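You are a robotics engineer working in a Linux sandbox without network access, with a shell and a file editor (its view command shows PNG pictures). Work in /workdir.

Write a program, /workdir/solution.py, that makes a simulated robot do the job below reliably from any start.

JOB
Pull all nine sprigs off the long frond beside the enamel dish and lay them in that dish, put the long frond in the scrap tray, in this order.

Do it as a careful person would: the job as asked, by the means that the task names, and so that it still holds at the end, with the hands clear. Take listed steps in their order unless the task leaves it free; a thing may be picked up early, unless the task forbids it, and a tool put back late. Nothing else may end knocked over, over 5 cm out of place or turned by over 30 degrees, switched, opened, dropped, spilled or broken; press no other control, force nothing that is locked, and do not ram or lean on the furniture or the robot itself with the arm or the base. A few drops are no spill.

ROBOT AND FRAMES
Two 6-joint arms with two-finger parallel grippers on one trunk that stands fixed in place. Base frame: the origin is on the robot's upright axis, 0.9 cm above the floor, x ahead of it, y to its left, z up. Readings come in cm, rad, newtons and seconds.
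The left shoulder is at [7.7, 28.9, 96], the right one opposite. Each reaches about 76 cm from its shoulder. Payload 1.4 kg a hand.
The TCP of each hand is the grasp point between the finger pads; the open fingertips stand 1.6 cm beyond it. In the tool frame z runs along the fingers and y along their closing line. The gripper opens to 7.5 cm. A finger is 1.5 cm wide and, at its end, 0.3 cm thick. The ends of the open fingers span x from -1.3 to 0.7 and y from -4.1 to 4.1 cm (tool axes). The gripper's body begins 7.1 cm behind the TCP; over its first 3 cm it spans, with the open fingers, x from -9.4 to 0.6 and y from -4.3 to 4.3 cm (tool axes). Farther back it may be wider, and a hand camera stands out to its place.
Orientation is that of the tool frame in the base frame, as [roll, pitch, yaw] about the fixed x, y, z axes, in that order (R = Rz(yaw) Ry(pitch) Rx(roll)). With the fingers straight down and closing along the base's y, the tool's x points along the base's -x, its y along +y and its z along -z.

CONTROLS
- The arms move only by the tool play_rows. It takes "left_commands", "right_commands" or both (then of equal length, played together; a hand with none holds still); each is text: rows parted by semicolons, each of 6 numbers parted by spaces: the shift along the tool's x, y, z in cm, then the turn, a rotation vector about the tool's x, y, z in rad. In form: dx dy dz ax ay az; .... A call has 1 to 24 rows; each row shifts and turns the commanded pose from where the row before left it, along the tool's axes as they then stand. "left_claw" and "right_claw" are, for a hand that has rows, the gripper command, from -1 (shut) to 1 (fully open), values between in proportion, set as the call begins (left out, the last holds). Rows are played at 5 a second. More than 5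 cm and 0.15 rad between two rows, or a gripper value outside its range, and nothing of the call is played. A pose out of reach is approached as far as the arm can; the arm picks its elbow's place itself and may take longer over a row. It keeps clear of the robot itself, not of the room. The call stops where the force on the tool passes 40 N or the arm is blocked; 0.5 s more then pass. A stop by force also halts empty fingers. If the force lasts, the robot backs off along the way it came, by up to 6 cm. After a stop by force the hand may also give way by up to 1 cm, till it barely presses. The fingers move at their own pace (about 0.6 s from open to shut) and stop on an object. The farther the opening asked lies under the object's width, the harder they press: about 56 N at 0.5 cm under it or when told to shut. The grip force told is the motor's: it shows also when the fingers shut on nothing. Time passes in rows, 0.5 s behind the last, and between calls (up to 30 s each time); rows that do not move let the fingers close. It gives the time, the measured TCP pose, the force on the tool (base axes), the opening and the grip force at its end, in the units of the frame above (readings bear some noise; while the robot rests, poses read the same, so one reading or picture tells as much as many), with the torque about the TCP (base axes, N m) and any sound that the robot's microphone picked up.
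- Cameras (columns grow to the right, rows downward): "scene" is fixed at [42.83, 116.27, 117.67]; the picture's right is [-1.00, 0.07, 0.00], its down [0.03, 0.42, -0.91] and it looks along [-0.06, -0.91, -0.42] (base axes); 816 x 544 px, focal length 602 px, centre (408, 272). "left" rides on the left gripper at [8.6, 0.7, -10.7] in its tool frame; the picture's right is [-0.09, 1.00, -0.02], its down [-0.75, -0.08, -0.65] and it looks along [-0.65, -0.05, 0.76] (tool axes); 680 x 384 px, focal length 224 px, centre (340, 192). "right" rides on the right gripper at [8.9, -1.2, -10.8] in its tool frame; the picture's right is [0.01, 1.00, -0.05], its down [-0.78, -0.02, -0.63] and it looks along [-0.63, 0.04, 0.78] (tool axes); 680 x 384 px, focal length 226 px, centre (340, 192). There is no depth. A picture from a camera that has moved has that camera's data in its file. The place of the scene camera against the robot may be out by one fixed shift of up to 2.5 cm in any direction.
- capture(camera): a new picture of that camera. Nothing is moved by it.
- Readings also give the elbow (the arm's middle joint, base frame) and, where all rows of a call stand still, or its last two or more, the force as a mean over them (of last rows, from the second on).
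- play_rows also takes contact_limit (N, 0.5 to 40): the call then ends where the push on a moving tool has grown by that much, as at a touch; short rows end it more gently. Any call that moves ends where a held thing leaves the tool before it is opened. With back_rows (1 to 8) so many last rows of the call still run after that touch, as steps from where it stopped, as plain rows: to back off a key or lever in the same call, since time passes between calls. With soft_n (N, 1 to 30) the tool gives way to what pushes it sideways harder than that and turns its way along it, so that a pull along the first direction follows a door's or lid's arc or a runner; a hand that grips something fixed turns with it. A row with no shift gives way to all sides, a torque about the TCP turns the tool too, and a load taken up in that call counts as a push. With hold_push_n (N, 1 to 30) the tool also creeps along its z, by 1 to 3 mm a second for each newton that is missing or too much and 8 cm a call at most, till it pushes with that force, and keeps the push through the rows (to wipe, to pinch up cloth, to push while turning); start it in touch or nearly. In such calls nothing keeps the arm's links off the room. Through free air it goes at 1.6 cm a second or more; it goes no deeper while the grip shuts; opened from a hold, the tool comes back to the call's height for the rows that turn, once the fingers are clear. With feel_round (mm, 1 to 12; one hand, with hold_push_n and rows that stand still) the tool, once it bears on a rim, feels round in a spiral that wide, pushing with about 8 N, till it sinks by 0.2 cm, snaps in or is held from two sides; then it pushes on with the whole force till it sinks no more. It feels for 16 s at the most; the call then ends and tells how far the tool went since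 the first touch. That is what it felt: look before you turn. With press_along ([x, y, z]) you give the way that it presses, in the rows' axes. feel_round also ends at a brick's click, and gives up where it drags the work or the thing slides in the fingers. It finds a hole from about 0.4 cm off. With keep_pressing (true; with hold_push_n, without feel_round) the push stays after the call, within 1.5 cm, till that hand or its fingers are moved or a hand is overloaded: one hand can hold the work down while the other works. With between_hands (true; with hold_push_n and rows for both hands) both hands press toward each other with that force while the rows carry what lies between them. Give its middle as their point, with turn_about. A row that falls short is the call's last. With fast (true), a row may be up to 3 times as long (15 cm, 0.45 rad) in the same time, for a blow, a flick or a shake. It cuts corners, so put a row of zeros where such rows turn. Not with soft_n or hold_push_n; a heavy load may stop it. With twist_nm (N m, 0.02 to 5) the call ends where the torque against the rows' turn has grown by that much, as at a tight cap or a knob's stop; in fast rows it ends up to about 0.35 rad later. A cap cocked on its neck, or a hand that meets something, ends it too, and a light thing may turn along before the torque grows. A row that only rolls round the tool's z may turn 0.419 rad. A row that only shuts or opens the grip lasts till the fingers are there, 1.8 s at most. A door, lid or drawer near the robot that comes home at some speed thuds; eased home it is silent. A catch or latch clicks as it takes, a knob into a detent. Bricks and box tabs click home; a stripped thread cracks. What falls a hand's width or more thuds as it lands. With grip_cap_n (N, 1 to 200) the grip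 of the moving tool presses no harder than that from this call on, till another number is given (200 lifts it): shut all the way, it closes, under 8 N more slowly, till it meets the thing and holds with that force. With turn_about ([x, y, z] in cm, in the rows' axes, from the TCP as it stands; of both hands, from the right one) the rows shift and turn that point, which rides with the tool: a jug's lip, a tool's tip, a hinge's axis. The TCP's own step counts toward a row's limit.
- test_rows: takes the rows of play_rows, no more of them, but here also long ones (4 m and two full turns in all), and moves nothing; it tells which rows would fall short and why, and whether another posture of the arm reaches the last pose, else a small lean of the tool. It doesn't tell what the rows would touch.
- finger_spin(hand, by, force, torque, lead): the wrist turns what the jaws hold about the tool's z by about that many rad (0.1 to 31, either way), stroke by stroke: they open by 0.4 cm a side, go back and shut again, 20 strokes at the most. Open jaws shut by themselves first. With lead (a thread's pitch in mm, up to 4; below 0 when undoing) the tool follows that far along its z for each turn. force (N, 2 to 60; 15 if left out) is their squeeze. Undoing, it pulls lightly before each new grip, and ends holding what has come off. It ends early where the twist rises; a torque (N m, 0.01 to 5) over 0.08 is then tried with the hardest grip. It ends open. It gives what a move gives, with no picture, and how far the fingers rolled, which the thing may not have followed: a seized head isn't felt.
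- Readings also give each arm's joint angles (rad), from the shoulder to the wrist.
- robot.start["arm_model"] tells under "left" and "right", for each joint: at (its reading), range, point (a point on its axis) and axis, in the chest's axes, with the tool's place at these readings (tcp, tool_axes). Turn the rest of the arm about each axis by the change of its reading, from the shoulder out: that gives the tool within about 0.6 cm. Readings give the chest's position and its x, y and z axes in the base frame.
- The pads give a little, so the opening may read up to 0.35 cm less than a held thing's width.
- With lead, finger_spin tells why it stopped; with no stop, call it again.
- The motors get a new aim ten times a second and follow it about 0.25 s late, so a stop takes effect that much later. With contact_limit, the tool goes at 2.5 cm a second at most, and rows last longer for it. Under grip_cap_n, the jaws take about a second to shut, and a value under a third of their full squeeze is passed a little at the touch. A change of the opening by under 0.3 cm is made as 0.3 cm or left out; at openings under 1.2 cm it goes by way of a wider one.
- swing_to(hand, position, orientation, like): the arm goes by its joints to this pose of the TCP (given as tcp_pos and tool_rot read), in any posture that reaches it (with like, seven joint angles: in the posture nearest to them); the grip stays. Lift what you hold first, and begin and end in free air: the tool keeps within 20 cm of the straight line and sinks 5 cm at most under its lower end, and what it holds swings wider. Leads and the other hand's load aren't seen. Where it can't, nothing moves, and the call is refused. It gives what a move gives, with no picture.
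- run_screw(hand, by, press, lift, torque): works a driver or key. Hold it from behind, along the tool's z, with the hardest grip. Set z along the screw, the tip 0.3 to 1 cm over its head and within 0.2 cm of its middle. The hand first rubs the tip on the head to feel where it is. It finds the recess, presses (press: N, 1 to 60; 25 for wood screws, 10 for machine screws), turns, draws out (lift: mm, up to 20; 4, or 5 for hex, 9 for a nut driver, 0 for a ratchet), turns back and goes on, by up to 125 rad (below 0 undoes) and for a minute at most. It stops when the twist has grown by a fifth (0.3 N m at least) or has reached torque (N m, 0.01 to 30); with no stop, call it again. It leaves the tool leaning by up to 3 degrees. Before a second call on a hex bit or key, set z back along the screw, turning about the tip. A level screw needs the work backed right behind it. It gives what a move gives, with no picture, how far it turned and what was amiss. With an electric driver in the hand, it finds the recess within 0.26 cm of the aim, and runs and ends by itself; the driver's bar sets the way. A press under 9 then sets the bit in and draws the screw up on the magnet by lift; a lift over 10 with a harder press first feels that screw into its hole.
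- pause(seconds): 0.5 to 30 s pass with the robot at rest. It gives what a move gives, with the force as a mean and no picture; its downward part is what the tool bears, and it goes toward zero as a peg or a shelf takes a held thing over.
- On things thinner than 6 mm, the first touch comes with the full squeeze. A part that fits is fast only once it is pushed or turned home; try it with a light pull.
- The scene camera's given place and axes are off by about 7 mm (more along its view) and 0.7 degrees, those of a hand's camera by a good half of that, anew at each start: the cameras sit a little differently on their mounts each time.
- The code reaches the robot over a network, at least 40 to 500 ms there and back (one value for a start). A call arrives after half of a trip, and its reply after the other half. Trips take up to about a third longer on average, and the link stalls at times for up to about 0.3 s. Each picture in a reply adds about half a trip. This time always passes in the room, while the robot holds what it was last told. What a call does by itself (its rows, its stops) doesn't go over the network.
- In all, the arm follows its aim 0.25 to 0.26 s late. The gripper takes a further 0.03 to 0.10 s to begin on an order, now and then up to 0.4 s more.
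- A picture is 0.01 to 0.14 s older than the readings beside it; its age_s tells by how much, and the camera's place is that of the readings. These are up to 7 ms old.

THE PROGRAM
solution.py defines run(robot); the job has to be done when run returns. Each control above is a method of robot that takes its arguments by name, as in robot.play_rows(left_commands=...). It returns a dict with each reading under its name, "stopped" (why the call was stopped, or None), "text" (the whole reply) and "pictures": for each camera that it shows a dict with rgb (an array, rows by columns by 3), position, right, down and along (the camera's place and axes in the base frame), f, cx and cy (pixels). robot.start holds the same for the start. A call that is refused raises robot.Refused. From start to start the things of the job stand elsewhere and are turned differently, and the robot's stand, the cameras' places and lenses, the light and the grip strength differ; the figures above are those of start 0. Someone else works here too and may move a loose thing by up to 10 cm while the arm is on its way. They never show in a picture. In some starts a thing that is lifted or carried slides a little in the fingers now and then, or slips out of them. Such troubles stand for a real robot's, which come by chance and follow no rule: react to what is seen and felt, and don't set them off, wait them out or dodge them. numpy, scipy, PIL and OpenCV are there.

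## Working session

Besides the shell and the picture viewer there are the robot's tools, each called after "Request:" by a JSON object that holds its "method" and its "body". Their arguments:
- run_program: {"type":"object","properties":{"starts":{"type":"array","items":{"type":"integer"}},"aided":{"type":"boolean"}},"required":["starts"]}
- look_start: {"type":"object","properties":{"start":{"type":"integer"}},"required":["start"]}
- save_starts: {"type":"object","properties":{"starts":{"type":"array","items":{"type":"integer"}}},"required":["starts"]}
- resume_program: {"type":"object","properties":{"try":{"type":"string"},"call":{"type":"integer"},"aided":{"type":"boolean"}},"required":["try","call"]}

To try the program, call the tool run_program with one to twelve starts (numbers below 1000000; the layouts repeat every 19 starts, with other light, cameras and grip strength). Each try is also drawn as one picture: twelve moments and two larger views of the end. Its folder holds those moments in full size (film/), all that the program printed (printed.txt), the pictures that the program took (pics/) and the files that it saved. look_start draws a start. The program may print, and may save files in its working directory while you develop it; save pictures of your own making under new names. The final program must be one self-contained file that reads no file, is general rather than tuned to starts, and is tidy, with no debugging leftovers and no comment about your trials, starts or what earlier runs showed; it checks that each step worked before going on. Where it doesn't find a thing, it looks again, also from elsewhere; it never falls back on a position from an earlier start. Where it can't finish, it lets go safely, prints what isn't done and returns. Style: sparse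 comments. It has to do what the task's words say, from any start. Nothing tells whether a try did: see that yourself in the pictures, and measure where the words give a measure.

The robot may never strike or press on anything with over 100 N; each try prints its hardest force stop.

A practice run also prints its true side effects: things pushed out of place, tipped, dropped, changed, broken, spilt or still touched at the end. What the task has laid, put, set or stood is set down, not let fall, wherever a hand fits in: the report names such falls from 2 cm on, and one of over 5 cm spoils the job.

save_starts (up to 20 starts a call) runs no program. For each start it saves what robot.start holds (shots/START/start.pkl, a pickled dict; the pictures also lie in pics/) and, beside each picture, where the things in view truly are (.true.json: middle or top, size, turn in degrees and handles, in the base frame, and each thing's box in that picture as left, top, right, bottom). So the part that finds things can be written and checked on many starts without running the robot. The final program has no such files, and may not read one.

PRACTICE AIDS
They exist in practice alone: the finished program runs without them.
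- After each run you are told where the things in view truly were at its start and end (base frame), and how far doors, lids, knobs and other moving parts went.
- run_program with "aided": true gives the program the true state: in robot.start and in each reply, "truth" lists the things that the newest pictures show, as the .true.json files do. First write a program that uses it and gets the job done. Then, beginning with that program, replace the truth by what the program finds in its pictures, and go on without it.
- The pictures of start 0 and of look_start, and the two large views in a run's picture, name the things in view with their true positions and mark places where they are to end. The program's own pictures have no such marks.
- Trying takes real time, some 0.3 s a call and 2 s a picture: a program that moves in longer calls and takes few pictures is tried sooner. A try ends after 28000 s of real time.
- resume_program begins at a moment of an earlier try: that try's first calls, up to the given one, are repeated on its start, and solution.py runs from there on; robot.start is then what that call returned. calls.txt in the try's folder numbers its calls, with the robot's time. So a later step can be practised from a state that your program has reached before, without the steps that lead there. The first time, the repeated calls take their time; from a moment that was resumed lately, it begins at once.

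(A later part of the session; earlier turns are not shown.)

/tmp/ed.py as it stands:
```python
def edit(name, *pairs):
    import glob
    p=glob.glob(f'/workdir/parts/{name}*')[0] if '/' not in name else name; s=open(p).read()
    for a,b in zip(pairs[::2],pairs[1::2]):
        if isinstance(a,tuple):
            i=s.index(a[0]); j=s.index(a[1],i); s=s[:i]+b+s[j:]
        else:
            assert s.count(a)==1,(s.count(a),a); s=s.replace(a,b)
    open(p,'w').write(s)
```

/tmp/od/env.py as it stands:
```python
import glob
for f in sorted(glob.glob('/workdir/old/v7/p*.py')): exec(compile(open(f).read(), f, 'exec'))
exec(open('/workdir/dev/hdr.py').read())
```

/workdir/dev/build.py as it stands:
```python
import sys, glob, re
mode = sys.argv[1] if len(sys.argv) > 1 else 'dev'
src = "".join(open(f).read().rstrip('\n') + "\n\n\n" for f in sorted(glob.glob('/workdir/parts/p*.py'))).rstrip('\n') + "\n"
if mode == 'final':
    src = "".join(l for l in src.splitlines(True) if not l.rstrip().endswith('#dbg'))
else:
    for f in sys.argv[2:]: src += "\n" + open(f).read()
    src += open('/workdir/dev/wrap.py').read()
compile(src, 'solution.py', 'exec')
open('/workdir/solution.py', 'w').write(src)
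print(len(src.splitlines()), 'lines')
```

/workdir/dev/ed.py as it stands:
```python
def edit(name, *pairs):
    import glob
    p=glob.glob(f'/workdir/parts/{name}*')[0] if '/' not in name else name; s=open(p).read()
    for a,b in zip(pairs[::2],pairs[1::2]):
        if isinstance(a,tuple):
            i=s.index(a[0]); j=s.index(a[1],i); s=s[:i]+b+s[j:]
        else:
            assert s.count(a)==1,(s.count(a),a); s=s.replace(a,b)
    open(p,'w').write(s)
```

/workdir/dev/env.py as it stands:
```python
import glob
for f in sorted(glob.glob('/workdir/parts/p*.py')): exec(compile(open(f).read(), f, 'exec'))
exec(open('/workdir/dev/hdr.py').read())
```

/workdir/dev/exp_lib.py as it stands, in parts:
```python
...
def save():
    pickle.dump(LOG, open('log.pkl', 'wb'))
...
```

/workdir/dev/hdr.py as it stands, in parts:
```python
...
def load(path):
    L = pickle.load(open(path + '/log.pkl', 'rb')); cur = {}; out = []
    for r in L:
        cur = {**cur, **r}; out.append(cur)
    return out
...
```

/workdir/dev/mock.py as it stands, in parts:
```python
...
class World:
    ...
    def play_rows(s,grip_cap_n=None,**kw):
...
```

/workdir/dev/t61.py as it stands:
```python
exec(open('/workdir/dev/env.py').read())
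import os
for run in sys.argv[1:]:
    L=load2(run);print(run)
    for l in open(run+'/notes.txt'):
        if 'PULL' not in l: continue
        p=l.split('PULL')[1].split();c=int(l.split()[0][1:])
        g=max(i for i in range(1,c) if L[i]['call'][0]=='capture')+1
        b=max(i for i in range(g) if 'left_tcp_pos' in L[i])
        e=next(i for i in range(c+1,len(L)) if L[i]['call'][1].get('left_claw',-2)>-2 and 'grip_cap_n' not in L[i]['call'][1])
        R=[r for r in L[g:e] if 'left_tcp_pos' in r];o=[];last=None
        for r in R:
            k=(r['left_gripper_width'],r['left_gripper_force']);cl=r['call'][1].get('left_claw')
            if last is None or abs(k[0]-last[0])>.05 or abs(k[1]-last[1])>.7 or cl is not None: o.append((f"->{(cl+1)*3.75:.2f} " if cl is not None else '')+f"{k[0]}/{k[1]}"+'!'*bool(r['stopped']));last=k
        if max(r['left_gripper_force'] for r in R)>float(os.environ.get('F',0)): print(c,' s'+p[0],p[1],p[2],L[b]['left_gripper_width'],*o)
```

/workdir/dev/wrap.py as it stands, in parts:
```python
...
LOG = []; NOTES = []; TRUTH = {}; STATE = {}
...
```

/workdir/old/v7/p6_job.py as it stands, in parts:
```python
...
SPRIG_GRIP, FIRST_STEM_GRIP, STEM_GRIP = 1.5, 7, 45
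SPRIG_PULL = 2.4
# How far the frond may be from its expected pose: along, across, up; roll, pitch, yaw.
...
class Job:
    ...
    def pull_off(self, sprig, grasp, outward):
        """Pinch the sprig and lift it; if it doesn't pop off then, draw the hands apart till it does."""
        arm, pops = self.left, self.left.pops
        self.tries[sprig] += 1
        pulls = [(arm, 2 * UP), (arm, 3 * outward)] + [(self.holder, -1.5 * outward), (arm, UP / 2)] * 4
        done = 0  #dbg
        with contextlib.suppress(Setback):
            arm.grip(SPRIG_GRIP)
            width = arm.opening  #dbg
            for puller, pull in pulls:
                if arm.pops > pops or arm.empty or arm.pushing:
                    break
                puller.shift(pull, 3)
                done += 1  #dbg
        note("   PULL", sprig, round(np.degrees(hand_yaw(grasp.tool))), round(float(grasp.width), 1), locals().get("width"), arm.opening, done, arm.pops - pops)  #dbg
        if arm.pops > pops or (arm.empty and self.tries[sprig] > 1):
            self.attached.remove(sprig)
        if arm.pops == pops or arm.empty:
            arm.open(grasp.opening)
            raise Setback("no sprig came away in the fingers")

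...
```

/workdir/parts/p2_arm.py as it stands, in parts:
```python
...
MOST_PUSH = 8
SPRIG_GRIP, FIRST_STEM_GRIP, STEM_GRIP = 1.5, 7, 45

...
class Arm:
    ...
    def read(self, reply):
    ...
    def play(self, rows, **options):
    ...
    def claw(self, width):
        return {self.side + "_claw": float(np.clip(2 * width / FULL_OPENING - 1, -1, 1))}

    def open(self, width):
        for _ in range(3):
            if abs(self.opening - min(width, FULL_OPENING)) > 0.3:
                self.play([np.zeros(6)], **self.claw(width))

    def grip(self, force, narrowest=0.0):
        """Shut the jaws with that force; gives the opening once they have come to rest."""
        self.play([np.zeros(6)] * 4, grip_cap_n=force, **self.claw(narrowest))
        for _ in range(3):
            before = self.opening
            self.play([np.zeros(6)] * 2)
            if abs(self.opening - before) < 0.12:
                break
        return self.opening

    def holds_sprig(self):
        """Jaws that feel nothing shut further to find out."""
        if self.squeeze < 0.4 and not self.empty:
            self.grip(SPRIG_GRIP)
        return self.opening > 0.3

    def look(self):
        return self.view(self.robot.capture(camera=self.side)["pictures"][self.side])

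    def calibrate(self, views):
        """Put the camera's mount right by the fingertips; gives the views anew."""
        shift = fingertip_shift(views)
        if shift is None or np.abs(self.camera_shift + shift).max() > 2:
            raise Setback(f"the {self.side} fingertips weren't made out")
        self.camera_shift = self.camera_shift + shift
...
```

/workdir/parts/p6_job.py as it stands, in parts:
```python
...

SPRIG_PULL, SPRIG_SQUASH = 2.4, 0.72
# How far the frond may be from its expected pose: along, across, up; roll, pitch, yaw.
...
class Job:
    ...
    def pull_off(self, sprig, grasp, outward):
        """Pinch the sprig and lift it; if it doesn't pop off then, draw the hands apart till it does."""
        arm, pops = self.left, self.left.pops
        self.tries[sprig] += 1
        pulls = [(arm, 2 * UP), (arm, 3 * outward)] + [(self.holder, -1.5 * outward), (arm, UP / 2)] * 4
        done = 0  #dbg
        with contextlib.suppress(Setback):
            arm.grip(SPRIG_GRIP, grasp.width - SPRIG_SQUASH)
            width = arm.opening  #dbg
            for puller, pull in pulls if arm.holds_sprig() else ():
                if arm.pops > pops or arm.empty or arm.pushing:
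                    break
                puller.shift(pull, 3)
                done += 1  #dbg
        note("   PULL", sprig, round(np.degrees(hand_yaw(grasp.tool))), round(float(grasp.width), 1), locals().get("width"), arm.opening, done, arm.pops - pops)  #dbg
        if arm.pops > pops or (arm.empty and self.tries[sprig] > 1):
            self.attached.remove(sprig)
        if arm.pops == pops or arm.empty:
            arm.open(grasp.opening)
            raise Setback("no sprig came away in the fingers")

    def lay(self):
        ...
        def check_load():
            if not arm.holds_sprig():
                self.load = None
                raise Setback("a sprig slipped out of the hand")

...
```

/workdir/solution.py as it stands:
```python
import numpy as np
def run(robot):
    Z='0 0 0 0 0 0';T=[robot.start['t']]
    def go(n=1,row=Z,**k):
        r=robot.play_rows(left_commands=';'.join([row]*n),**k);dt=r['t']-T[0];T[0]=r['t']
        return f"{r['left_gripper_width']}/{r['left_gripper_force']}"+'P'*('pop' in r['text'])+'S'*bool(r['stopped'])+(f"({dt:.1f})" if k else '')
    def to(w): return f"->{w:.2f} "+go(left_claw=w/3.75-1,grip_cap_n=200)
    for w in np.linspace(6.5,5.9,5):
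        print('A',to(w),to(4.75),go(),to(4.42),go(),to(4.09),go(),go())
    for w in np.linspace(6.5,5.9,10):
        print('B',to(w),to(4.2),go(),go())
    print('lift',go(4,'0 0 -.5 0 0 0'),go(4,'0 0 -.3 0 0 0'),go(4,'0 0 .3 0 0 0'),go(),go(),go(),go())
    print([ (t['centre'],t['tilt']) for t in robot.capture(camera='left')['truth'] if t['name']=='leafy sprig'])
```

```bash
cd /workdir; for r in 002_start6 003_start7 005_start7 006_start7 007_start4 008_start1 009_start0 010_start7 011_start7 012_start7; do echo "## $r $(wc -l < runs/$r/solution.py)"; grep -n -e "grip_cap_n" -e "GRIP *=" -e "GRIP,.*=" -e "\.grip(" runs/$r/solution.py | cut -c1-170 | head -6; head -c 400 runs/$r/printed.txt; done; ls old old/v1
```

```text
## 002_start6 
## 003_start7 142
136:        x.go('right', hold=8, claw=-1, grip_cap_n=15)
 right t 2.8 cmd [ 45.6 -23.6  95.6] err [ 0.04 -0.05  0.18] rot [ 0.4 -0.2  0.3] F [-2.4, 0.4, -1.1] w 0.0 45.8 None [] 
t: 2.8
left_tcp_pos: [29.89, 15.24, 97.32]
left_tool_rot: [3.14, 0.007, 3.141]
left_contact_force: [0.0, -0.3, 0.4]
left_torque: [0.01, -0.05, 0.01]
left_gripper_width: 7.5
left_gripper_force: 0.2
left_joint angles: [0.483, 0.173, 0.0, 1.663, 1.299, 1.576, 0.483]
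left_elbow: [1## 005_start7 144
129:            x.go('left', hold=6, claw=-1, grip_cap_n=cap, tag='close')
 right t 42.1 cmd [ 44.  -22.   81.5] err [ 0.29 -0.19  0.52] rot [ 0.1 -0.2  0.4] F [-1.0, -1.1, 0.2] w 0.48 18.7 None [] 
   TRUTH [('sprig', [45.8, 5.8, 81.0], 94.0, 1), ('sprig', [39.3, 5.9, 81.0], 94.0, 1), ('sprig', [41.7, 11.1, 80.9], 94.0, 1), ('frond', [43.3, -9.0, 80.5], 94.0, 1)]
 left t 45.4 cmd [41.94 10.45 88.5 ] err [0.01 0.2  0.04] rot [ 0.2 -0.2  0.3] F [-2.1, 0.4, -0.7] w 4.9 0.1## 006_start7 150
134:            x.go('right', hold=6, claw=-1, grip_cap_n=cap, tag='close')
   MOVED 0 []
down 33 6 right t 6.5 cmd [42.08 -1.38 77.1 ] err [0.11 0.13 0.39] rot [ 0.3  0.1 -0.3] F [0.2, -0.5, 0.7] w 7.5 0.0  []
close right t 11.9 cmd [42.08 -1.38 77.1 ] err [0.25 0.21 0.39] rot [ 0.2 -0.5 -0. ] F [-0.4, 0.9, 0.2] w 2.24 3.6  []
   MOVED 10 [((5.6, 5.4), [40.7, -9.2, 76.5], 96.0, 0), ((6.6, 4.5), [42.9, -3.9, 76.5], 96.0, 0), ((33.0, 0.6), [45.3, -23.9, 75.9], 96.0, 0)]
  ## 007_start4 169
butt unreachable
## 008_start1 170
152:            x.go('right', hold=5, claw=-1, grip_cap_n=cap)
## 009_start0 793
356:            self.play([np.zeros(6)] * 2, grip_cap_n=force, **{self.side + "_claw": -1})
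## 010_start7 1188
363:            self.play([np.zeros(6)] * 2, grip_cap_n=force, **{self.side + "_claw": -1})
956:SPRIG_GRIP, FIRST_STEM_GRIP, STEM_GRIP = 5, 7, 45
1065:        width = arm.grip(FIRST_STEM_GRIP)
1069:        arm.grip(STEM_GRIP)
1075:        if self.holder.grip(STEM_GRIP) < 0.15:
1105:        width = arm.grip(SPRIG_GRIP)
Not done: the frond isn't where it was expected
## 011_start7 1335
363:            self.play([np.zeros(6)] * 2, grip_cap_n=force, **{self.side + "_claw": -1})
988:SPRIG_GRIP, FIRST_STEM_GRIP, STEM_GRIP = 5, 7, 45
1135:        width = arm.grip(FIRST_STEM_GRIP)
1139:        arm.grip(STEM_GRIP)
1145:        if self.holder.grip(STEM_GRIP) < 0.15:
1172:        if not 0.15 < taker.grip(FIRST_STEM_GRIP) < 1.0:
Not done: the hands can't meet at the next sprig
## 012_start7 2
old:
v1
v2
v3
v4
v5
v6
v7

old/v1:
p1_geom.py
p2_arm.py
p3_vessel.py
p4_frond.py
p5_plan.py
p6_job.pybash: runs/002_start6/solution.py: No such file or directory
grep: runs/002_start6/solution.py: No such file or directory
head: cannot open 'runs/002_start6/printed.txt' for reading: No such file or directory
```

```bash
cd /workdir; sed -n 108,144p runs/005_start7/solution.py | cut -c1-200; grep -e close -e TRUTH runs/005_start7/printed.txt | cut -c1-200 | head -20; echo; sed -n 112,150p runs/006_start7/solution.py | cut -c1-200;  grep -e close runs/006_start7/printed.txt | cut -c1-200
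```

```text
    c = np.array(f['centre']); a = np.radians(f['yaw']); u = np.array([np.cos(a), np.sin(a), 0])
    return c - 16.5*u, a, u, np.cross(UP, u)
def show(r):
    print('   TRUTH', [(t['name'][-5:], t['centre'], t['yaw'], t['tilt']) for t in r['truth'] if t['name'] in('long frond','leafy sprig')][-4:])
def run(robot):
    x = X(robot)
    LOG.append(robot.start)
    z0 = 75.6
    try:
        x.go('right', [44, -22, 81.5], tool_axes(np.radians(95)))
        r = x.snap('scene'); show(r)
        for (s, ang, d, cap) in [(33, 0, 3.0, 5), (28.8, 52, 3.0, 10), (28.8, -52, 1.8, 30)]:
            b, a, u, v = frond(r)
            h = a + np.radians(ang); e = np.array([np.cos(h), np.sin(h), 0])
            g = b + s*u + d*e
            toward = np.arctan2(g[1]-30, g[0]-6)
            R = tool_axes(h - np.pi, 0.2, toward)
            x.go('left', g + [0,0,8], R, claw=0.3)
            x.snap('left')
            x.go('left', g + [0,0,1.0], R, step=1)
            x.snap('left')
            x.go('left', hold=6, claw=-1, grip_cap_n=cap, tag='close')
            show(x.snap('left'))
            for k in range(6):
                x.go('left', x.cmd['left'][0] + 0.5*e, hold=2, tag='pull')
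                print('     right F', x.r['right_contact_force'], x.r['right_tcp_pos'], [l for l in x.r['text'].split('\n') if not l.startswith(('left','right','chest','t:'))])
            show(x.snap('left'))
            x.go('left', x.cmd['left'][0] + [0,0,1])
            x.go('left', [44 + ang/15, 24, 82])
            x.go('left', [44 + ang/15, 24, 77], step=0.4, contact_limit=3)
            x.snap('left')
            x.go('left', claw=0.3, hold=3)
            x.go('left', x.cmd['left'][0] + [0,0,8])
            x.snap('left')
            r = x.snap('scene'); show(r)
    finally:
        save()
   TRUTH [('sprig', [45.8, 5.8, 81.0], 94.0, 1), ('sprig', [39.3, 5.9, 81.0], 94.0, 1), ('sprig', [41.7, 11.1, 80.9], 94.0, 1), ('frond', [43.3, -9.0, 80.5], 94.0, 1)]
close left t 52.7 cmd [41.94 10.45 81.5 ] err [-0.13  0.13  0.07] rot [-0.2 -0.2  0. ] F [0.2, -0.4, 0.7] w 0.0 39.8 None [] 
   TRUTH [('sprig', [45.8, 5.7, 79.3], 94.0, 4), ('sprig', [40.1, 6.1, 78.0], 98.0, 36), ('sprig', [41.7, 11.1, 78.9], 94.0, 4), ('frond', [43.3, -9.1, 79.7], 94.0, 4)]
   TRUTH [('sprig', [45.8, 5.7, 79.3], 94.0, 4), ('sprig', [40.1, 6.1, 78.0], 98.0, 36), ('sprig', [41.7, 11.1, 78.9], 94.0, 4), ('frond', [43.3, -9.1, 79.7], 94.0, 4)]
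   TRUTH [('sprig', [45.8, 5.7, 79.3], 94.0, 4), ('sprig', [39.6, 5.9, 78.0], 100.0, 36), ('sprig', [41.7, 11.1, 78.9], 94.0, 4), ('frond', [43.3, -9.1, 79.7], 94.0, 4)]
close left t 79.5 cmd [39.95  4.85 80.7 ] err [-0.03  0.06  0.23] rot [-0.5  0.3  0.1] F [0.4, 0.6, 0.2] w 0.0 46.2 None [] 
   TRUTH [('sprig', [45.8, 5.7, 79.3], 94.0, 4), ('sprig', [40.4, 6.8, 76.9], 102.0, 0), ('sprig', [41.7, 11.1, 78.9], 94.0, 4), ('frond', [43.3, -9.1, 79.7], 94.0, 4)]
   TRUTH [('sprig', [45.8, 5.7, 79.3], 94.0, 4), ('sprig', [40.4, 6.8, 76.9], 102.0, 0), ('sprig', [41.7, 11.1, 78.9], 94.0, 4), ('frond', [43.3, -9.1, 79.7], 94.0, 4)]
   TRUTH [('sprig', [45.8, 5.8, 79.3], 94.0, 4), ('sprig', [40.4, 6.8, 76.9], 102.0, 0), ('sprig', [41.8, 11.1, 78.9], 94.0, 4), ('frond', [43.3, -9.0, 79.7], 94.0, 4)]
close left t 106.9 cmd [43.78  4.47 80.7 ] err [-0.05 -0.33  0.3 ] rot [-0.5  0.  -0.3] F [-1.1, -1.3, 1.3] w 0.0 46.1 None [] 
   TRUTH [('sprig', [46.7, 5.7, 79.3], 92.0, 4), ('sprig', [40.5, 6.8, 76.9], 103.0, 0), ('sprig', [42.8, 11.1, 78.9], 92.0, 4), ('frond', [43.7, -9.1, 79.7], 92.0, 4)]
   TRUTH [('sprig', [47.1, 6.0, 76.9], 87.0, 0), ('sprig', [40.5, 6.8, 76.9], 103.0, 0), ('sprig', [42.5, 11.2, 78.9], 93.0, 4), ('frond', [43.8, -9.0, 79.7], 93.0, 4)]
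   TRUTH [('sprig', [47.1, 6.1, 76.9], 87.0, 0), ('sprig', [40.5, 6.8, 76.9], 103.0, 0), ('sprig', [42.2, 11.6, 76.9], 94.0, 0), ('frond', [43.8, -8.9, 79.7], 93.0, 4)]

def show(r):
    out = []
    for t in r['truth']:
        k = tuple(t['size'])
        if 'centre' in t:
            v = np.r_[t['centre'], t['yaw']/10, t['tilt']/10]
            if k in LAST and np.abs(v - LAST[k]).max() > 0.15: out.append((k[:2], t['centre'], t['yaw'], t['tilt']))
            LAST[k] = v
    print('   MOVED', len(out), out[-3:])
def run(robot):
    x = X(robot)
    LOG.append(robot.start)
    z0 = 75.6
    r = robot.start; show(r)
    try:
        for (s, ang, d, cap, w) in [(33, 0, 6, 5, 1), (33, 0, 5, 5, 1), (33, 0, 4, 5, 1), (33, 0, 3, 5, 1), (33, 0, 2, 5, 1), (33, 0, 1, 5, -.3), (31, 0, 0, 5, -.6)]:
            b, a, u, v = frond(r)
            h = a + np.radians(ang); e = np.array([np.cos(h), np.sin(h), 0])
            g = b + s*u + d*e; g[2] = z0
            R = tool_axes(h)
            x.go('right', g + [0,0,6], R, claw=w)
            x.go('right', g + [0,0,1.5], R, step=.5, tag=f'down {s} {d}')
            x.go('right', hold=6, claw=-1, grip_cap_n=cap, tag='close')
            r = x.snap('right'); show(r)
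            x.go('right', hold=3, claw=w)
            x.go('right', g + [0,0,6], R)
            r = x.snap('scene'); show(r)
        for (s, ang, d, side) in [(33,0,4,0),(33,0,4,1.2),(7,62,4,0),(7,62,4,2),(7,62,1,0),(7,62,8,0)]:
            b, a, u, v = frond(r)
            h = a + np.radians(ang); e = np.array([np.cos(h), np.sin(h), 0])
            g = b + s*u + d*e + side*np.cross(UP,e); g[2] = z0
            R = tool_axes(h if ang==0 else h-np.pi)
            x.go('right', g + [0,0,5], R, claw=-1)
            x.go('right', g + [0,0,1.2], R, step=.3, tag=f'probe {s} {d} {side}', contact_limit=2)
            print('   height', x.r['right_tcp_pos'][2]-z0-1.7)
            x.go('right', g + [0,0,5], R)
            r = x.snap('scene'); show(r)
    finally:
        save()
close right t 11.9 cmd [42.08 -1.38 77.1 ] err [0.25 0.21 0.39] rot [ 0.2 -0.5 -0. ] F [-0.4, 0.9, 0.2] w 2.24 3.6  []
close right t 23.9 cmd [43.05 -2.52 77.1 ] err [0.31 0.18 0.34] rot [ 0.3 -0.6  0.3] F [0.7, -0.5, 1.1] w 2.84 3.2  []
close right t 34.7 cmd [43.73 -4.13 77.1 ] err [0.28 0.24 0.34] rot [ 0.4 -0.5  0. ] F [-0.8, -0.1, -0.1] w 3.68 5.9  []
close right t 45.6 cmd [44.22 -5.11 77.1 ] err [0.05 0.13 0.31] rot [ 0.4 -0.1 -0.1] F [0.1, -0.5, 0.7] w 3.92 3.2  []
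close right t 58.7 cmd [44.45 -6.21 77.1 ] err [-0.74  0.03  1.76] rot [-0.2  1.2 -0.2] F [-2.1, -0.5, 5.1] w 0.0 1.5  []
close right t 69.7 cmd [44.46 -7.07 77.1 ] err [-0.03 -0.03  1.9 ] rot [-0.5 -0.4 -0.3] F [-0.9, 0.1, 6.4] w 0.0 1.7  ['heard: snap']
close right t 79.5 cmd [45.83 -9.87 77.1 ] err [0.54 0.12 1.91] rot [ 0.2 -1.4 -0.2] F [0.2, 0.8, 6.1] w 0.0 45.0  ['heard: snap']
```

```bash
cd /workdir; sed -n 1,40p parts/p4*.py; cat dev/see.py
```

```text
# ---------------------------------------------------------------- the frond's shape and pose

STEM_LENGTH, STEM_RADIUS, SPRIG_HEIGHT = 33.0, 0.3, 1.8
STEM_MIDDLE, STEM_ENDS = np.array([STEM_LENGTH / 2, 0, STEM_RADIUS]), np.outer([0, STEM_LENGTH], [1, 0, 0])
# Frond frame: from under the butt, x along the stem. Roughly where each sprig joins and has its middle.
SPRIG_ROOTS = np.outer([7.0, 7.0, 14.4, 14.4, 21.9, 21.9, 28.8, 28.8, STEM_LENGTH], [1, 0])
SPRIG_MIDDLES = np.array([[9.5, -5], [9, 5], [17, -4.5], [16.5, 5], [24.5, -4], [25, 4],
                          [32, -3.5], [32, 3], [38, 0]])
SPRIG_DIRECTIONS = lifted(unit(SPRIG_MIDDLES - SPRIG_ROOTS))
POINTS_PER_CM = 14


def sprig_distances(xy):
    along = SPRIG_DIRECTIONS[:, :2]
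    offset = xy[..., None, :] - SPRIG_MIDDLES
    return np.linalg.norm(offset - np.clip(dot(offset, along), -1, 1)[..., None] * along, axis=-1)


def spot_frond(view, near, sprigs, yaw=None):
    """Rough pose of a frond with the given sprigs that lies somewhere round a spot on the bench, or None."""
    middle = np.array([STEM_LENGTH / 2, 0, SPRIG_HEIGHT / 3])

    def contrast(inner, outer):
        return inner / max(inner.sum(), 1) - 1.5 * outer / max(outer.sum(), 1)

    def template(xy):
        xy = xy + middle[:2]
        sprig = sprig_distances(xy)[..., sprigs].min(-1, initial=99)
        stem = np.hypot(xy[..., 0] - np.clip(xy[..., 0], 0, STEM_LENGTH), xy[..., 1])
        return np.dstack([contrast(sprig < 1.9, (sprig > 2.9) & (sprig < 6)), contrast(stem < 0.6, (stem > 1) & (stem < 2))])

    grid = near + plane_grid((-32, 32), (-42, 42), 2.5, middle[2])
    evidence = view.sample(blur(np.dstack([view.leaf, view.stalk]) * ~view.clutter[..., None], 1), grid)
    favour = 1 / (1 + (np.linalg.norm(grid - near, axis=-1) / 28) ** 4)
    yaws = np.arange(-np.pi, np.pi, 0.05) if yaw is None else yaw + np.arange(-1.2, 1.2, 0.03)
    score, pose = best_placement(evidence, grid, template, yaws, favour)
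    note("   spot", score, pose.p, np.degrees(pose.yaw))  #dbg
    return pose @ Pose(-middle) if score > (0.35 if sprigs else 0.13) else None


exec(open('/workdir/dev/env.py').read())
L,F,S,views=load_sights(sys.argv[1]);ims=[]
for c in sys.argv[2:]:
    if c=='m':
        grid,green,leafy=F.debug
        im=np.where(leafy[...,None],cv2.applyColorMap(np.uint8(grid[...,2]/2.4*255),cv2.COLORMAP_JET),u8(green,-.1,.6))
        for h in F.hulls: cv2.polylines(im,[np.int32((h-grid[0,0,:2])*14)],True,(255,255,255))
        ims.append(cv2.resize(im[::-1],(1360,748)));continue
    c=int(c)
    if c in S:
        for v in views(S[c]): ims.append(overlay(v,F,Pose(*S[c]['out']),S[c]['sprigs']))
    else: ims.append(cv2.resize(list(with_pics('',c,L[c])['pictures'].values())[0]['rgb'][...,::-1],(1360,768)))
    cv2.putText(ims[-1],str(c),(10,40),0,1.2,(255,0,255),2)
sheet([i if c=='m' or 'm' in sys.argv else i[:600] for i in ims],min(2,len(ims)),scale=.58 if len(ims)>1 else .9)
```

```bash
cd /workdir; python3 - <<'E'
from PIL import Image
im=Image.open('runs/046_start148/film.png');print(im.size,im.info)
im.resize((im.width//2,im.height//2)).save('v/a.png')
E
ls /tmp/bash_jobs.*/ | wc -l; grep -rl "broken" /workdir/dev /workdir/old 2>/dev/null | head; sed -i "s/L\[i\]\['call'\]\[0\]=='capture'/L[i].get('pictures') and 'left_tcp_pos' not in L[i]/" dev/t61.py; grep -c FORCE runs/02[3]*/notes.txt runs/03[01]*/notes.txt | tr '\n' ' '
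```

```text
(1280, 1000) {}
1
runs/023_start77/notes.txt:8 runs/023_start80/notes.txt:8 runs/023_start81/notes.txt:1 runs/023_start82/notes.txt:8 runs/023_start84/notes.txt:1 runs/023_start88/notes.txt:9 runs/030_start101/notes.txt:10 runs/030_start109/notes.txt:1 runs/030_start110/notes.txt:0 runs/030_start112/notes.txt:4 runs/030_start113/notes.txt:3 runs/030_start99/notes.txt:4 runs/031_start101/notes.txt:4 runs/031_start109/notes.txt:0 runs/031_start110/notes.txt:1 runs/031_start112/notes.txt:4 runs/031_start114/notes.txt:0 runs/031_start99/notes.txt:0 
```

View /workdir/v/a.png

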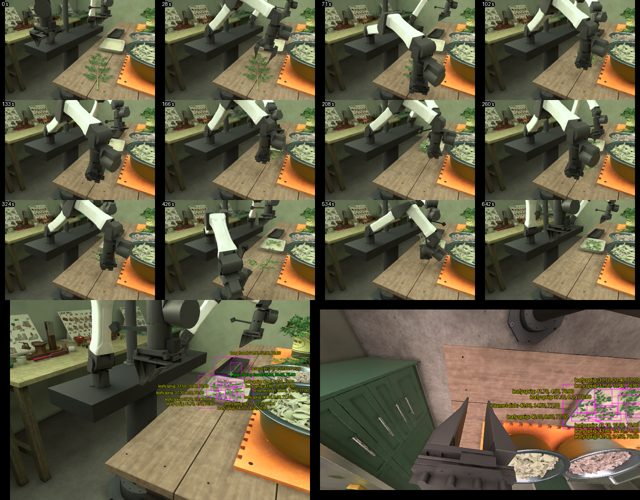

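```bash
cd /workdir; cat > dev/e20.py <<'E'
import numpy as np
def run(robot):
    Z='0 0 0 0 0 0';T=[robot.start['t']]
    def go(n=1,row=Z,**k):
        r=robot.play_rows(left_commands=';'.join([row]*n),**k);dt=r['t']-T[0];T[0]=r['t']
        return f"{r['left_gripper_width']}/{r['left_gripper_force']}"+'P'*('pop' in r['text'])+'N'*('snap' in r['text'])+'S'*bool(r['stopped'])+(f"({dt:.1f})" if k else '')
    def to(w,cap=200): return go(left_claw=w/3.75-1,grip_cap_n=cap)
    for w in np.linspace(5.6,4.9,24):
        to(w);print(to(4.35),go(),end=' | ')
E
cp dev/e20.py solution.py
```

```text
(no output)
```

Request:
{"method": "resume_program", "body": {"try": "046_start148", "call": 119}}

```text
start 148: the program ran to its end; ended at 241 s after 72 calls; force stops 0; side effects: long frond is still touched; long sprig is still touched; picture: runs/056_start148/film.png
truly, at the start (base frame, cm): enamel dish middle [39.5, 14.2, 77.0], turned 100.0 degrees; leafy sprig middle [52.4, -32.7, 76.4], turned 115.0 degrees; leafy sprig middle [44.5, -36.9, 76.4], turned 115.0 degrees; leafy sprig middle [48.7, -26.0, 76.4], turned 115.0 degrees; leafy sprig middle [41.4, -29.8, 76.4], turned 115.0 degrees; leafy sprig middle [45.1, -19.2, 76.4], turned 115.0 degrees; leafy sprig middle [38.6, -22.0, 76.4], turned 115.0 degrees; leafy sprig middle [42.2, -13.2, 76.4], turned 115.0 degrees; leafy sprig middle [36.1, -15.4, 76.4], turned 115.0 degrees; leafy sprig middle [36.5, -9.7, 76.4], turned 115.0 degrees; long frond middle [45.3, -27.9, 75.8], turned 115.0 degrees; scrap tray top [31.0, 50.4, 75.9], turned 94.0 degrees
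truly, at the end (base frame, cm): enamel dish middle [39.5, 14.2, 77.0], turned 100.0 degrees; leafy sprig middle [51.3, -16.0, 81.1], turned 97.0 degrees; leafy sprig middle [42.5, -17.5, 81.3], turned 97.0 degrees; leafy sprig middle [50.0, -8.6, 81.1], turned 97.0 degrees; leafy sprig middle [41.8, -9.8, 81.3], turned 97.0 degrees; leafy sprig middle [48.8, -0.9, 81.1], turned 97.0 degrees; leafy sprig middle [41.7, -1.5, 81.2], turned 97.0 degrees; leafy sprig middle [47.9, 5.7, 81.1], turned 97.0 degrees; leafy sprig middle [41.4, 5.5, 81.2], turned 97.0 degrees; long frond middle [46.1, -9.2, 80.6], turned 97.0 degrees; steel bowl middle [66.2, 23.0, 82.0], turned 96.0 degrees; large steel basin middle [75.2, -9.9, 82.9], turned 132.0 degrees
4.22/1.8S(1.0) 4.22/2.7 | 4.24/2.6S(1.0) 4.24/2.1 | 4.3/2.7S(1.1) 4.3/2.4 | 4.35/2.5S(1.1) 4.35/1.9 | 4.3/1.8S(1.1) 4.3/2.6 | 4.35/1.9S(1.1) 4.35/2.4 | 4.18/3.2S(0.9) 4.2/3.6 | 4.35/1.9S(0.9) 4.41/1.5 | 4.2/1.2S(1.0) 4.2/1.5 | 4.33/0.8S(1.0) 4.33/1.2 | 4.35/0.7S(1.2) 4.35/1.0 | 4.2/1.4S(0.9) 4.22/2.2 | 4.35/0.7S(1.2) 4.35/1.6 | 4.37/1.3(1.2) 4.37/1.0S | 4.2/1.2S(1.1) 4.2/2.2 | 4.33/1.1S(1.0) 4.33/1.1 | 4.35/0.9(0.8) 4.35/1.5S | 4.22/1.7S(0.9) 4.22/2.2 | 4.35/1.4S(1.1) 4.35/1.0 | 4.2/1.7S(0.9) 4.2/2.0 | 4.33/0.6S(1.0) 4.33/1.3 | 4.35/1.2(1.2) 4.35/1.4S | 4.2/2.0S(0.8) 4.2/2.1 | 4.33/1.2S(1.1) 4.33/1.7 |
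```

```bash
cd /workdir; sed -e "s/to(w);print(to(4.35),go(),end=' | ')/to(w+.6);to(0,1);go();print(go(),go(),end=' | ')/" dev/e20.py > solution.py; tail -2 solution.py
```

```text
    for w in np.linspace(5.6,4.9,24):
        to(w+.6);to(0,1);go();print(go(),go(),end=' | ')
```

Request:
{"method": "resume_program", "body": {"try": "046_start148", "call": 119}}

```text
start 148: the program ran to its end; ended at 304 s after 120 calls; force stops 0; side effects: long sprig broken; long frond is still touched; long sprig is still touched; picture: runs/057_start148/film.png
truly, at the start (base frame, cm): enamel dish middle [39.5, 14.2, 77.0], turned 100.0 degrees; leafy sprig middle [52.4, -32.7, 76.4], turned 115.0 degrees; leafy sprig middle [44.5, -36.9, 76.4], turned 115.0 degrees; leafy sprig middle [48.7, -26.0, 76.4], turned 115.0 degrees; leafy sprig middle [41.4, -29.8, 76.4], turned 115.0 degrees; leafy sprig middle [45.1, -19.2, 76.4], turned 115.0 degrees; leafy sprig middle [38.6, -22.0, 76.4], turned 115.0 degrees; leafy sprig middle [42.2, -13.2, 76.4], turned 115.0 degrees; leafy sprig middle [36.1, -15.4, 76.4], turned 115.0 degrees; leafy sprig middle [36.5, -9.7, 76.4], turned 115.0 degrees; long frond middle [45.3, -27.9, 75.8], turned 115.0 degrees; scrap tray top [31.0, 50.4, 75.9], turned 94.0 degrees
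truly, at the end (base frame, cm): enamel dish middle [39.5, 14.2, 77.0], turned 100.0 degrees; leafy sprig middle [51.4, -16.0, 81.1], turned 97.0 degrees; leafy sprig middle [42.5, -17.5, 81.3], turned 97.0 degrees; leafy sprig middle [50.0, -8.5, 81.1], turned 97.0 degrees; leafy sprig middle [41.8, -9.8, 81.2], turned 97.0 degrees; leafy sprig middle [48.8, -0.9, 81.0], turned 97.0 degrees; leafy sprig middle [41.7, -1.5, 81.2], turned 97.0 degrees; leafy sprig middle [47.9, 5.7, 81.0], turned 97.0 degrees; leafy sprig middle [41.4, 5.5, 81.1], turned 97.0 degrees; long frond middle [46.1, -9.2, 80.5], turned 97.0 degrees; steel bowl middle [66.2, 23.0, 82.0], turned 96.0 degrees; large steel basin middle [75.2, -9.9, 82.9], turned 132.0 degrees
4.33/2.1 4.33/1.9 | 4.43/1.4 4.43/2.1 | 3.74/6.9 3.76/6.3 | 3.95/4.4 3.95/4.5 | 4.56/1.2 4.56/0.6 | 4.47/1.0 4.47/0.7 | 4.39/0.5 4.39/0.9 | 4.49/0.5 4.49/0.6 | 4.51/0.7 4.49/0.4 | 4.41/0.8 4.41/0.7 | 4.43/0.6 4.43/0.5 | 4.18/1.9 4.18/2.3 | 4.41/0.7 4.41/0.7 | 4.33/1.5 4.33/1.2 | 3.28/3.2 3.44/6.5 | 3.99/1.5 3.99/1.5 | 3.74/4.1 3.74/3.8 | 3.97/1.8 3.97/2.1 | 3.67/3.7 3.67/3.6 | 4.09/0.8 4.09/0.4 | 4.12/1.6 4.12/1.1 | 4.12/1.0 4.12/0.7 | 4.03/0.8 4.03/1.5 | 4.05/1.2 4.05/0.5 |
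```

```bash
cd /workdir; mkdir -p old/v8; cp parts/* old/v8/; grep -n "check_load\|def pull_off" -A7 runs/044_start140/solution.py | sed -n 1,50p
```

```text
1597:    def pull_off(self, sprig, grasp, outward):
1598-        """Pinch the sprig and lift it; if it doesn't pop off then, draw the hands apart till it does."""
1599-        arm, pops = self.left, self.left.pops
1600-        self.tries[sprig] += 1
1601-        pulls = [(arm, 2 * UP), (arm, 3 * outward)] + [(self.holder, -1.5 * outward), (arm, UP / 2)] * 4
1602-        done = 0  #dbg
1603-        with contextlib.suppress(Setback):
1604-            arm.grip(SPRIG_GRIP)
--
1621:        def check_load():
1622-            if arm.opening < 0.3:
1623-                self.load = None
1624-                raise Setback("a sprig slipped out of the hand")
1625-
1626:        check_load()
1627-        self.draw_back()
1628-        if self.holder is None:
1629-            arm.other.park(self.bench + 20)
1630-        place = self.site.plan_laying(arm, grasp, hull)
1631-        if place is None:
1632-            raise Setback("no place in the dish is within reach")
1633-        note("  LAY", place(FINGERTIP), np.degrees(hand_yaw(self.dish.pose @ place)), place.R[2, 2])  #dbg
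--
1645:        check_load()
1646-        note("   release", arm.pose.p - tool.p, arm.opening)  #dbg
1647-        self.load = None
1648-        self.laid += 1
1649-        arm.open(max(arm.opening, grasp.width) + RELEASE)
1650-        arm.move(hovering(arm.aim, self.bench + CROSSING_HEIGHT), 5)
1651-        arm.open(FULL_OPENING)
1652-        arm.shift(4 * UP, 8)
```

```bash
cd /workdir; python3 - <<'E'
exec(open('/workdir/dev/ed.py').read())
edit('p2',
"SPRIG_GRIP, FIRST_STEM_GRIP, STEM_GRIP = 1.5, 7, 45","SPRIG_GRIP, FIRST_STEM_GRIP, STEM_GRIP, UNCAPPED = 1, 7, 45, 200",
("    def open(self, width):","    def look(self):"),
'''    def open(self, width):
        width = min(width, FULL_OPENING)
        for _ in range(3):
            if abs(self.opening - width) > 0.3:
                self.play([np.zeros(6)], **self.claw(width))

    def grip(self, force):
        """Shut the jaws with that force; gives the opening once they have come to rest."""
        self.play([np.zeros(6)] * 4, grip_cap_n=force, **self.claw(0))
        for _ in range(3):
            before = self.opening
            self.play([np.zeros(6)] * 2)
            if abs(self.opening - before) < 0.12:
                break
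        return self.opening

    def pinch(self, width):
        """Hold a soft thing. Capped jaws can overshoot, so they first go by small steps till it pushes back."""
        for opening in width - 0.4 - 0.33 * np.arange(6):
            squeezes = []
            for order in ({"grip_cap_n": UNCAPPED, **self.claw(opening)}, {}, {}, {}):
                with contextlib.suppress(Setback):
                    self.play([np.zeros(6)], **order)
                squeezes.append(self.squeeze)
            if np.mean(squeezes[1:]) > 1.35 * SPRIG_GRIP:
                break
        return self.grip(SPRIG_GRIP)

''')
edit('p6',"SPRIG_PULL, SPRIG_SQUASH = 2.4, 0.72","SPRIG_PULL = 2.4",
"            arm.grip(SPRIG_GRIP, grasp.width - SPRIG_SQUASH)\n            width","            arm.pinch(grasp.width)\n            width",
"in pulls if arm.holds_sprig() else ():","in pulls:",
"            if not arm.holds_sprig():\n                self.load","            if arm.opening < 0.3:\n                self.load",
"        arm.grip(SPRIG_GRIP, grasp.width - SPRIG_SQUASH)\n        if not arm.holds_sprig():\n","        if arm.pinch(grasp.width) < 0.3:\n")
E
cat > dev/e21.py <<'E'
def run(robot):
    S=type('R', (), {'start': pickle.load(open('/workdir/shots/0/start.pkl', 'rb'))});S.start.setdefault('text','')
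    l,r=Arm(S,'left'),Arm(S,'right');l.other,r.other=r,l;l.robot=r.robot=robot;l.read(robot.start)
    for i in range(20):
        l.open(6.2);n=len(LOG)
        try: l.pinch(4.7+.3*((i*7)%20)/20)
        except Setback: print('SB')
        print(*[f"{x['left_gripper_width']}/{x['left_gripper_force']}"+'S'*bool(x['stopped'])+'|'*(k%4==3) for k,x in enumerate(LOG[n:])])
E
python3 dev/build.py dev dev/e21.py; tail -22 dev/wrap.py
```

```text
1949 lines
            return r
        return call
SIGHTS = []
def flat(p): return (p.p, p.R)
if 'Frond' in globals():
    _track = Frond.track
    def track(self, view, pose, sprigs, about, spread):
        out = _track(self, view, pose, sprigs, about, spread); views = [view]
        STATE['model'] = (self.leaves, self.hulls, self.debug)
        SIGHTS.append(dict(call=len(LOG) - 1, views=[(v.picture['index'], flat(v.camera), flat(v.tool), v.opening, np.packbits(v.clutter)) for v in views],
                           pose=flat(pose), sprigs=list(sprigs), about=about, spread=spread, out=flat(out[0]), likeness=out[1]))
        return out
    Frond.track = track
_run = run
def run(robot):
    t0 = time.process_time()
    try: _run(Logged(robot))
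    except BaseException: note(traceback.format_exc()); print(traceback.format_exc()[-600:])
    finally:
        note('cpu', time.process_time() - t0)
        if True:
            pickle.dump(SNAPS, open('snaps.pkl', 'wb')); pickle.dump(LOG, open('log.pkl', 'wb')); pickle.dump((STATE.get('model'), SIGHTS), open('sights.pkl', 'wb')); open('notes.txt', 'w').write("\n".join(NOTES) + "\n")
```

Request:
{"method": "resume_program", "body": {"try": "046_start148", "call": 119}}

```text
start 148: the program ran to its end; ended at 455 s after 304 calls; force stops 0; side effects: long sprig broken; long frond is still touched; picture: runs/058_start148/film.png
truly, at the start (base frame, cm): enamel dish middle [39.5, 14.2, 77.0], turned 100.0 degrees; leafy sprig middle [52.4, -32.7, 76.4], turned 115.0 degrees; leafy sprig middle [44.5, -36.9, 76.4], turned 115.0 degrees; leafy sprig middle [48.7, -26.0, 76.4], turned 115.0 degrees; leafy sprig middle [41.4, -29.8, 76.4], turned 115.0 degrees; leafy sprig middle [45.1, -19.2, 76.4], turned 115.0 degrees; leafy sprig middle [38.6, -22.0, 76.4], turned 115.0 degrees; leafy sprig middle [42.2, -13.2, 76.4], turned 115.0 degrees; leafy sprig middle [36.1, -15.4, 76.4], turned 115.0 degrees; leafy sprig middle [36.5, -9.7, 76.4], turned 115.0 degrees; long frond middle [45.3, -27.9, 75.8], turned 115.0 degrees; scrap tray top [31.0, 50.4, 75.9], turned 94.0 degrees
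truly, at the end (base frame, cm): enamel dish middle [39.5, 14.2, 77.0], turned 100.0 degrees; leafy sprig middle [51.4, -16.0, 81.1], turned 97.0 degrees; leafy sprig middle [42.6, -17.5, 81.3], turned 97.0 degrees; leafy sprig middle [50.0, -8.6, 81.0], turned 97.0 degrees; leafy sprig middle [41.9, -9.8, 81.2], turned 97.0 degrees; leafy sprig middle [48.8, -0.9, 81.0], turned 97.0 degrees; leafy sprig middle [41.8, -1.5, 81.1], turned 97.0 degrees; leafy sprig middle [48.0, 5.7, 80.9], turned 97.0 degrees; leafy sprig middle [41.0, 4.8, 76.8], turned 95.0 degrees; long frond middle [46.2, -9.2, 80.5], turned 97.0 degrees; steel bowl middle [66.2, 23.0, 82.0], turned 96.0 degrees; large steel basin middle [75.2, -9.9, 82.9], turned 132.0 degrees
.5S 4.49/1.2 4.49/1.1 4.49/0.7| 4.16/0.0S 4.2/1.6 4.2/1.2 4.2/1.2| 3.7/5.4 3.7/5.9 3.7/6.3 3.7/6.1| 3.51/3.3 3.61/7.2
4.41/0.0 4.35/0.0 4.3/0.1 4.33/0.8| 4.03/16.2 3.99/1.8 3.99/1.6 3.99/1.6| 3.99/2.0 3.99/1.8
4.39/0.1 4.39/0.0 4.39/0.0 4.39/0.1| 4.09/0.5S 4.09/1.0 4.09/0.7 4.09/1.6| 3.57/4.7 3.76/0.0 3.8/2.3 3.78/2.3| 3.78/1.6 3.78/1.6
4.49/0.0 4.49/0.0 4.49/0.1 4.49/0.0| 4.2/0.1 4.2/0.0 4.2/0.1 4.2/0.1| 3.76/1.5S 3.76/2.2 3.76/2.0 3.76/2.1| 3.76/2.2 3.76/1.7
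4.35/0.0 4.35/0.2 4.35/0.0 4.35/0.0| 3.97/0.8S 3.97/0.3 3.97/1.2 3.97/0.5| 3.53/4.2 3.53/4.4 3.53/4.5 3.53/4.2| 3.53/4.0 3.53/4.2
4.43/0.1 4.43/0.0 4.43/0.1 4.43/0.0| 4.14/0.1 4.14/0.0 4.14/0.0 4.14/0.0| 3.78/2.0S 3.78/2.3 3.78/2.5 3.78/2.0| 3.78/2.3 3.78/2.6
4.58/0.1 4.58/0.0 4.58/0.1 4.58/0.0| 4.18/0.0 4.18/0.0 4.18/0.0 4.18/0.0| 3.76/2.6S 3.78/1.8 3.76/2.4 3.76/1.9| 3.76/2.0 3.76/1.7
4.37/0.1 4.37/0.0 4.37/0.2 4.37/0.1| 3.99/0.3 3.99/0.7 3.99/0.6 3.99/0.6| 3.67/0.1S 3.72/2.4 3.72/1.9 3.72/2.2| 3.72/2.1 3.72/1.9
4.41/0.1 4.41/0.0 4.41/0.0 4.41/0.0| 4.12/0.1 4.12/0.0 4.12/0.0 4.12/0.0| 3.65/1.5S 3.65/2.1 3.65/2.3 3.65/2.5| 3.65/2.5 3.65/2.7
4.56/0.0 4.56/0.0 4.56/0.1 4.56/0.1| 4.24/0.1 4.24/0.0 4.24/0.0 4.24/0.0| 3.86/0.3S 3.86/1.0 3.86/1.1 3.86/1.3| 3.44/4.3S 3.44/4.2 3.44/4.4 3.44/3.9| 3.44/4.6 3.44/4.5
4.35/0.0 4.35/0.1 4.35/0.0 4.35/0.1| 4.03/0.0 4.03/0.2 4.03/0.1 4.03/0.0| 3.7/0.2S 3.74/2.0 3.74/1.8 3.74/1.6| 3.74/1.2 3.74/1.7
4.43/0.1 4.43/0.1 4.43/0.2 4.43/0.0| 4.14/0.2 4.14/0.1 4.14/0.0 4.14/0.1| 3.65/2.2S 3.65/2.3 3.65/2.1 3.65/1.9| 3.65/2.6 3.65/2.8
4.56/0.0 4.56/0.0 4.56/0.1 4.56/0.1| 4.24/0.0 4.24/0.1 4.24/0.2 4.24/0.1| 3.99/0.0 3.99/0.1 3.99/0.0 3.99/0.0| 3.49/3.5S 3.49/3.5 3.49/3.1 3.49/3.7| 3.49/3.8 3.49/3.3
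4.39/0.0 4.39/0.0 4.39/0.1 4.39/0.0| 3.99/0.1 3.99/0.0 3.99/0.1 3.99/0.1| 3.65/1.4S 3.65/1.7 3.65/2.7 3.65/2.2| 3.65/1.8 3.65/2.3
4.45/0.1 4.45/0.1 4.45/0.0 4.45/0.0| 4.16/0.1 4.16/0.1 4.16/0.0 4.16/0.1| 3.65/2.3S 3.65/2.3 3.65/2.0 3.65/2.2| 3.65/1.8 3.65/1.5
4.56/0.0 4.56/0.1 4.56/0.0 4.56/0.1| 4.24/0.0 4.24/0.0 4.24/0.1 4.24/0.0| 3.97/1.1 3.97/0.7 3.97/0.5 3.97/0.8| 3.59/0.1S 3.63/2.3 3.63/1.8 3.63/2.0| 3.63/1.5 3.63/1.9
4.43/0.0 4.43/0.0 4.43/0.0 4.43/0.1| 4.03/0.1 4.03/0.2 4.03/0.1 4.03/0.0| 3.59/1.8S 3.59/2.7 3.59/2.2 3.59/2.2| 3.59/1.8 3.59/2.3
4.49/0.0 4.49/0.1 4.49/0.1 4.49/0.0| 4.2/0.0 4.2/0.1 4.2/0.1 4.2/0.0| 3.8/1.1S 3.8/0.8 3.8/1.0 3.8/1.1| 3.55/0.1S 3.55/0.0 3.55/0.0 3.55/0.1| 3.15/0.0 3.15/0.0 3.15/0.0 3.15/0.0| 2.83/0.0 2.83/0.0 2.83/0.0 2.83/0.1| 0.0/24.0 0.0/24.5
```

```bash
cd /workdir; head -4 runs/058_start148/printed.txt; head -7 dev/e20.py > solution.py; cat >> solution.py <<'E'
    w=4.55
    for d in (.02,.06,.1,.15,.2)*4:
        to(5.2);a=to(w);b=go();c=go();now,f=map(float,c.strip('SPN').split('/'))
        print(f'->{w:.2f}',a,b,c,f'd={d}',to(now-d),go(),go(),go())
        w+=-.12 if f<.3 else .1 if f>1.5 else 0
E
```

```text
4.3/1.3 4.3/2.6S 4.3/2.1 4.3/2.2| 4.3/2.7 4.3/2.2
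4.26/2.4S 4.26/2.3 4.26/2.6 4.26/2.1| 4.26/1.9 4.26/2.4
4.47/1.5S 4.49/1.2 4.49/1.1 4.49/0.7| 4.16/0.0S 4.2/1.6 4.2/1.2 4.2/1.2| 3.7/5.4 3.7/5.9 3.7/6.3 3.7/6.1| 3.51/3.3 3.61/7.2
4.41/0.0 4.35/0.0 4.3/0.1 4.33/0.8| 4.03/16.2 3.99/1.8 3.99/1.6 3.99/1.6| 3.99/2.0 3.99/1.8
```

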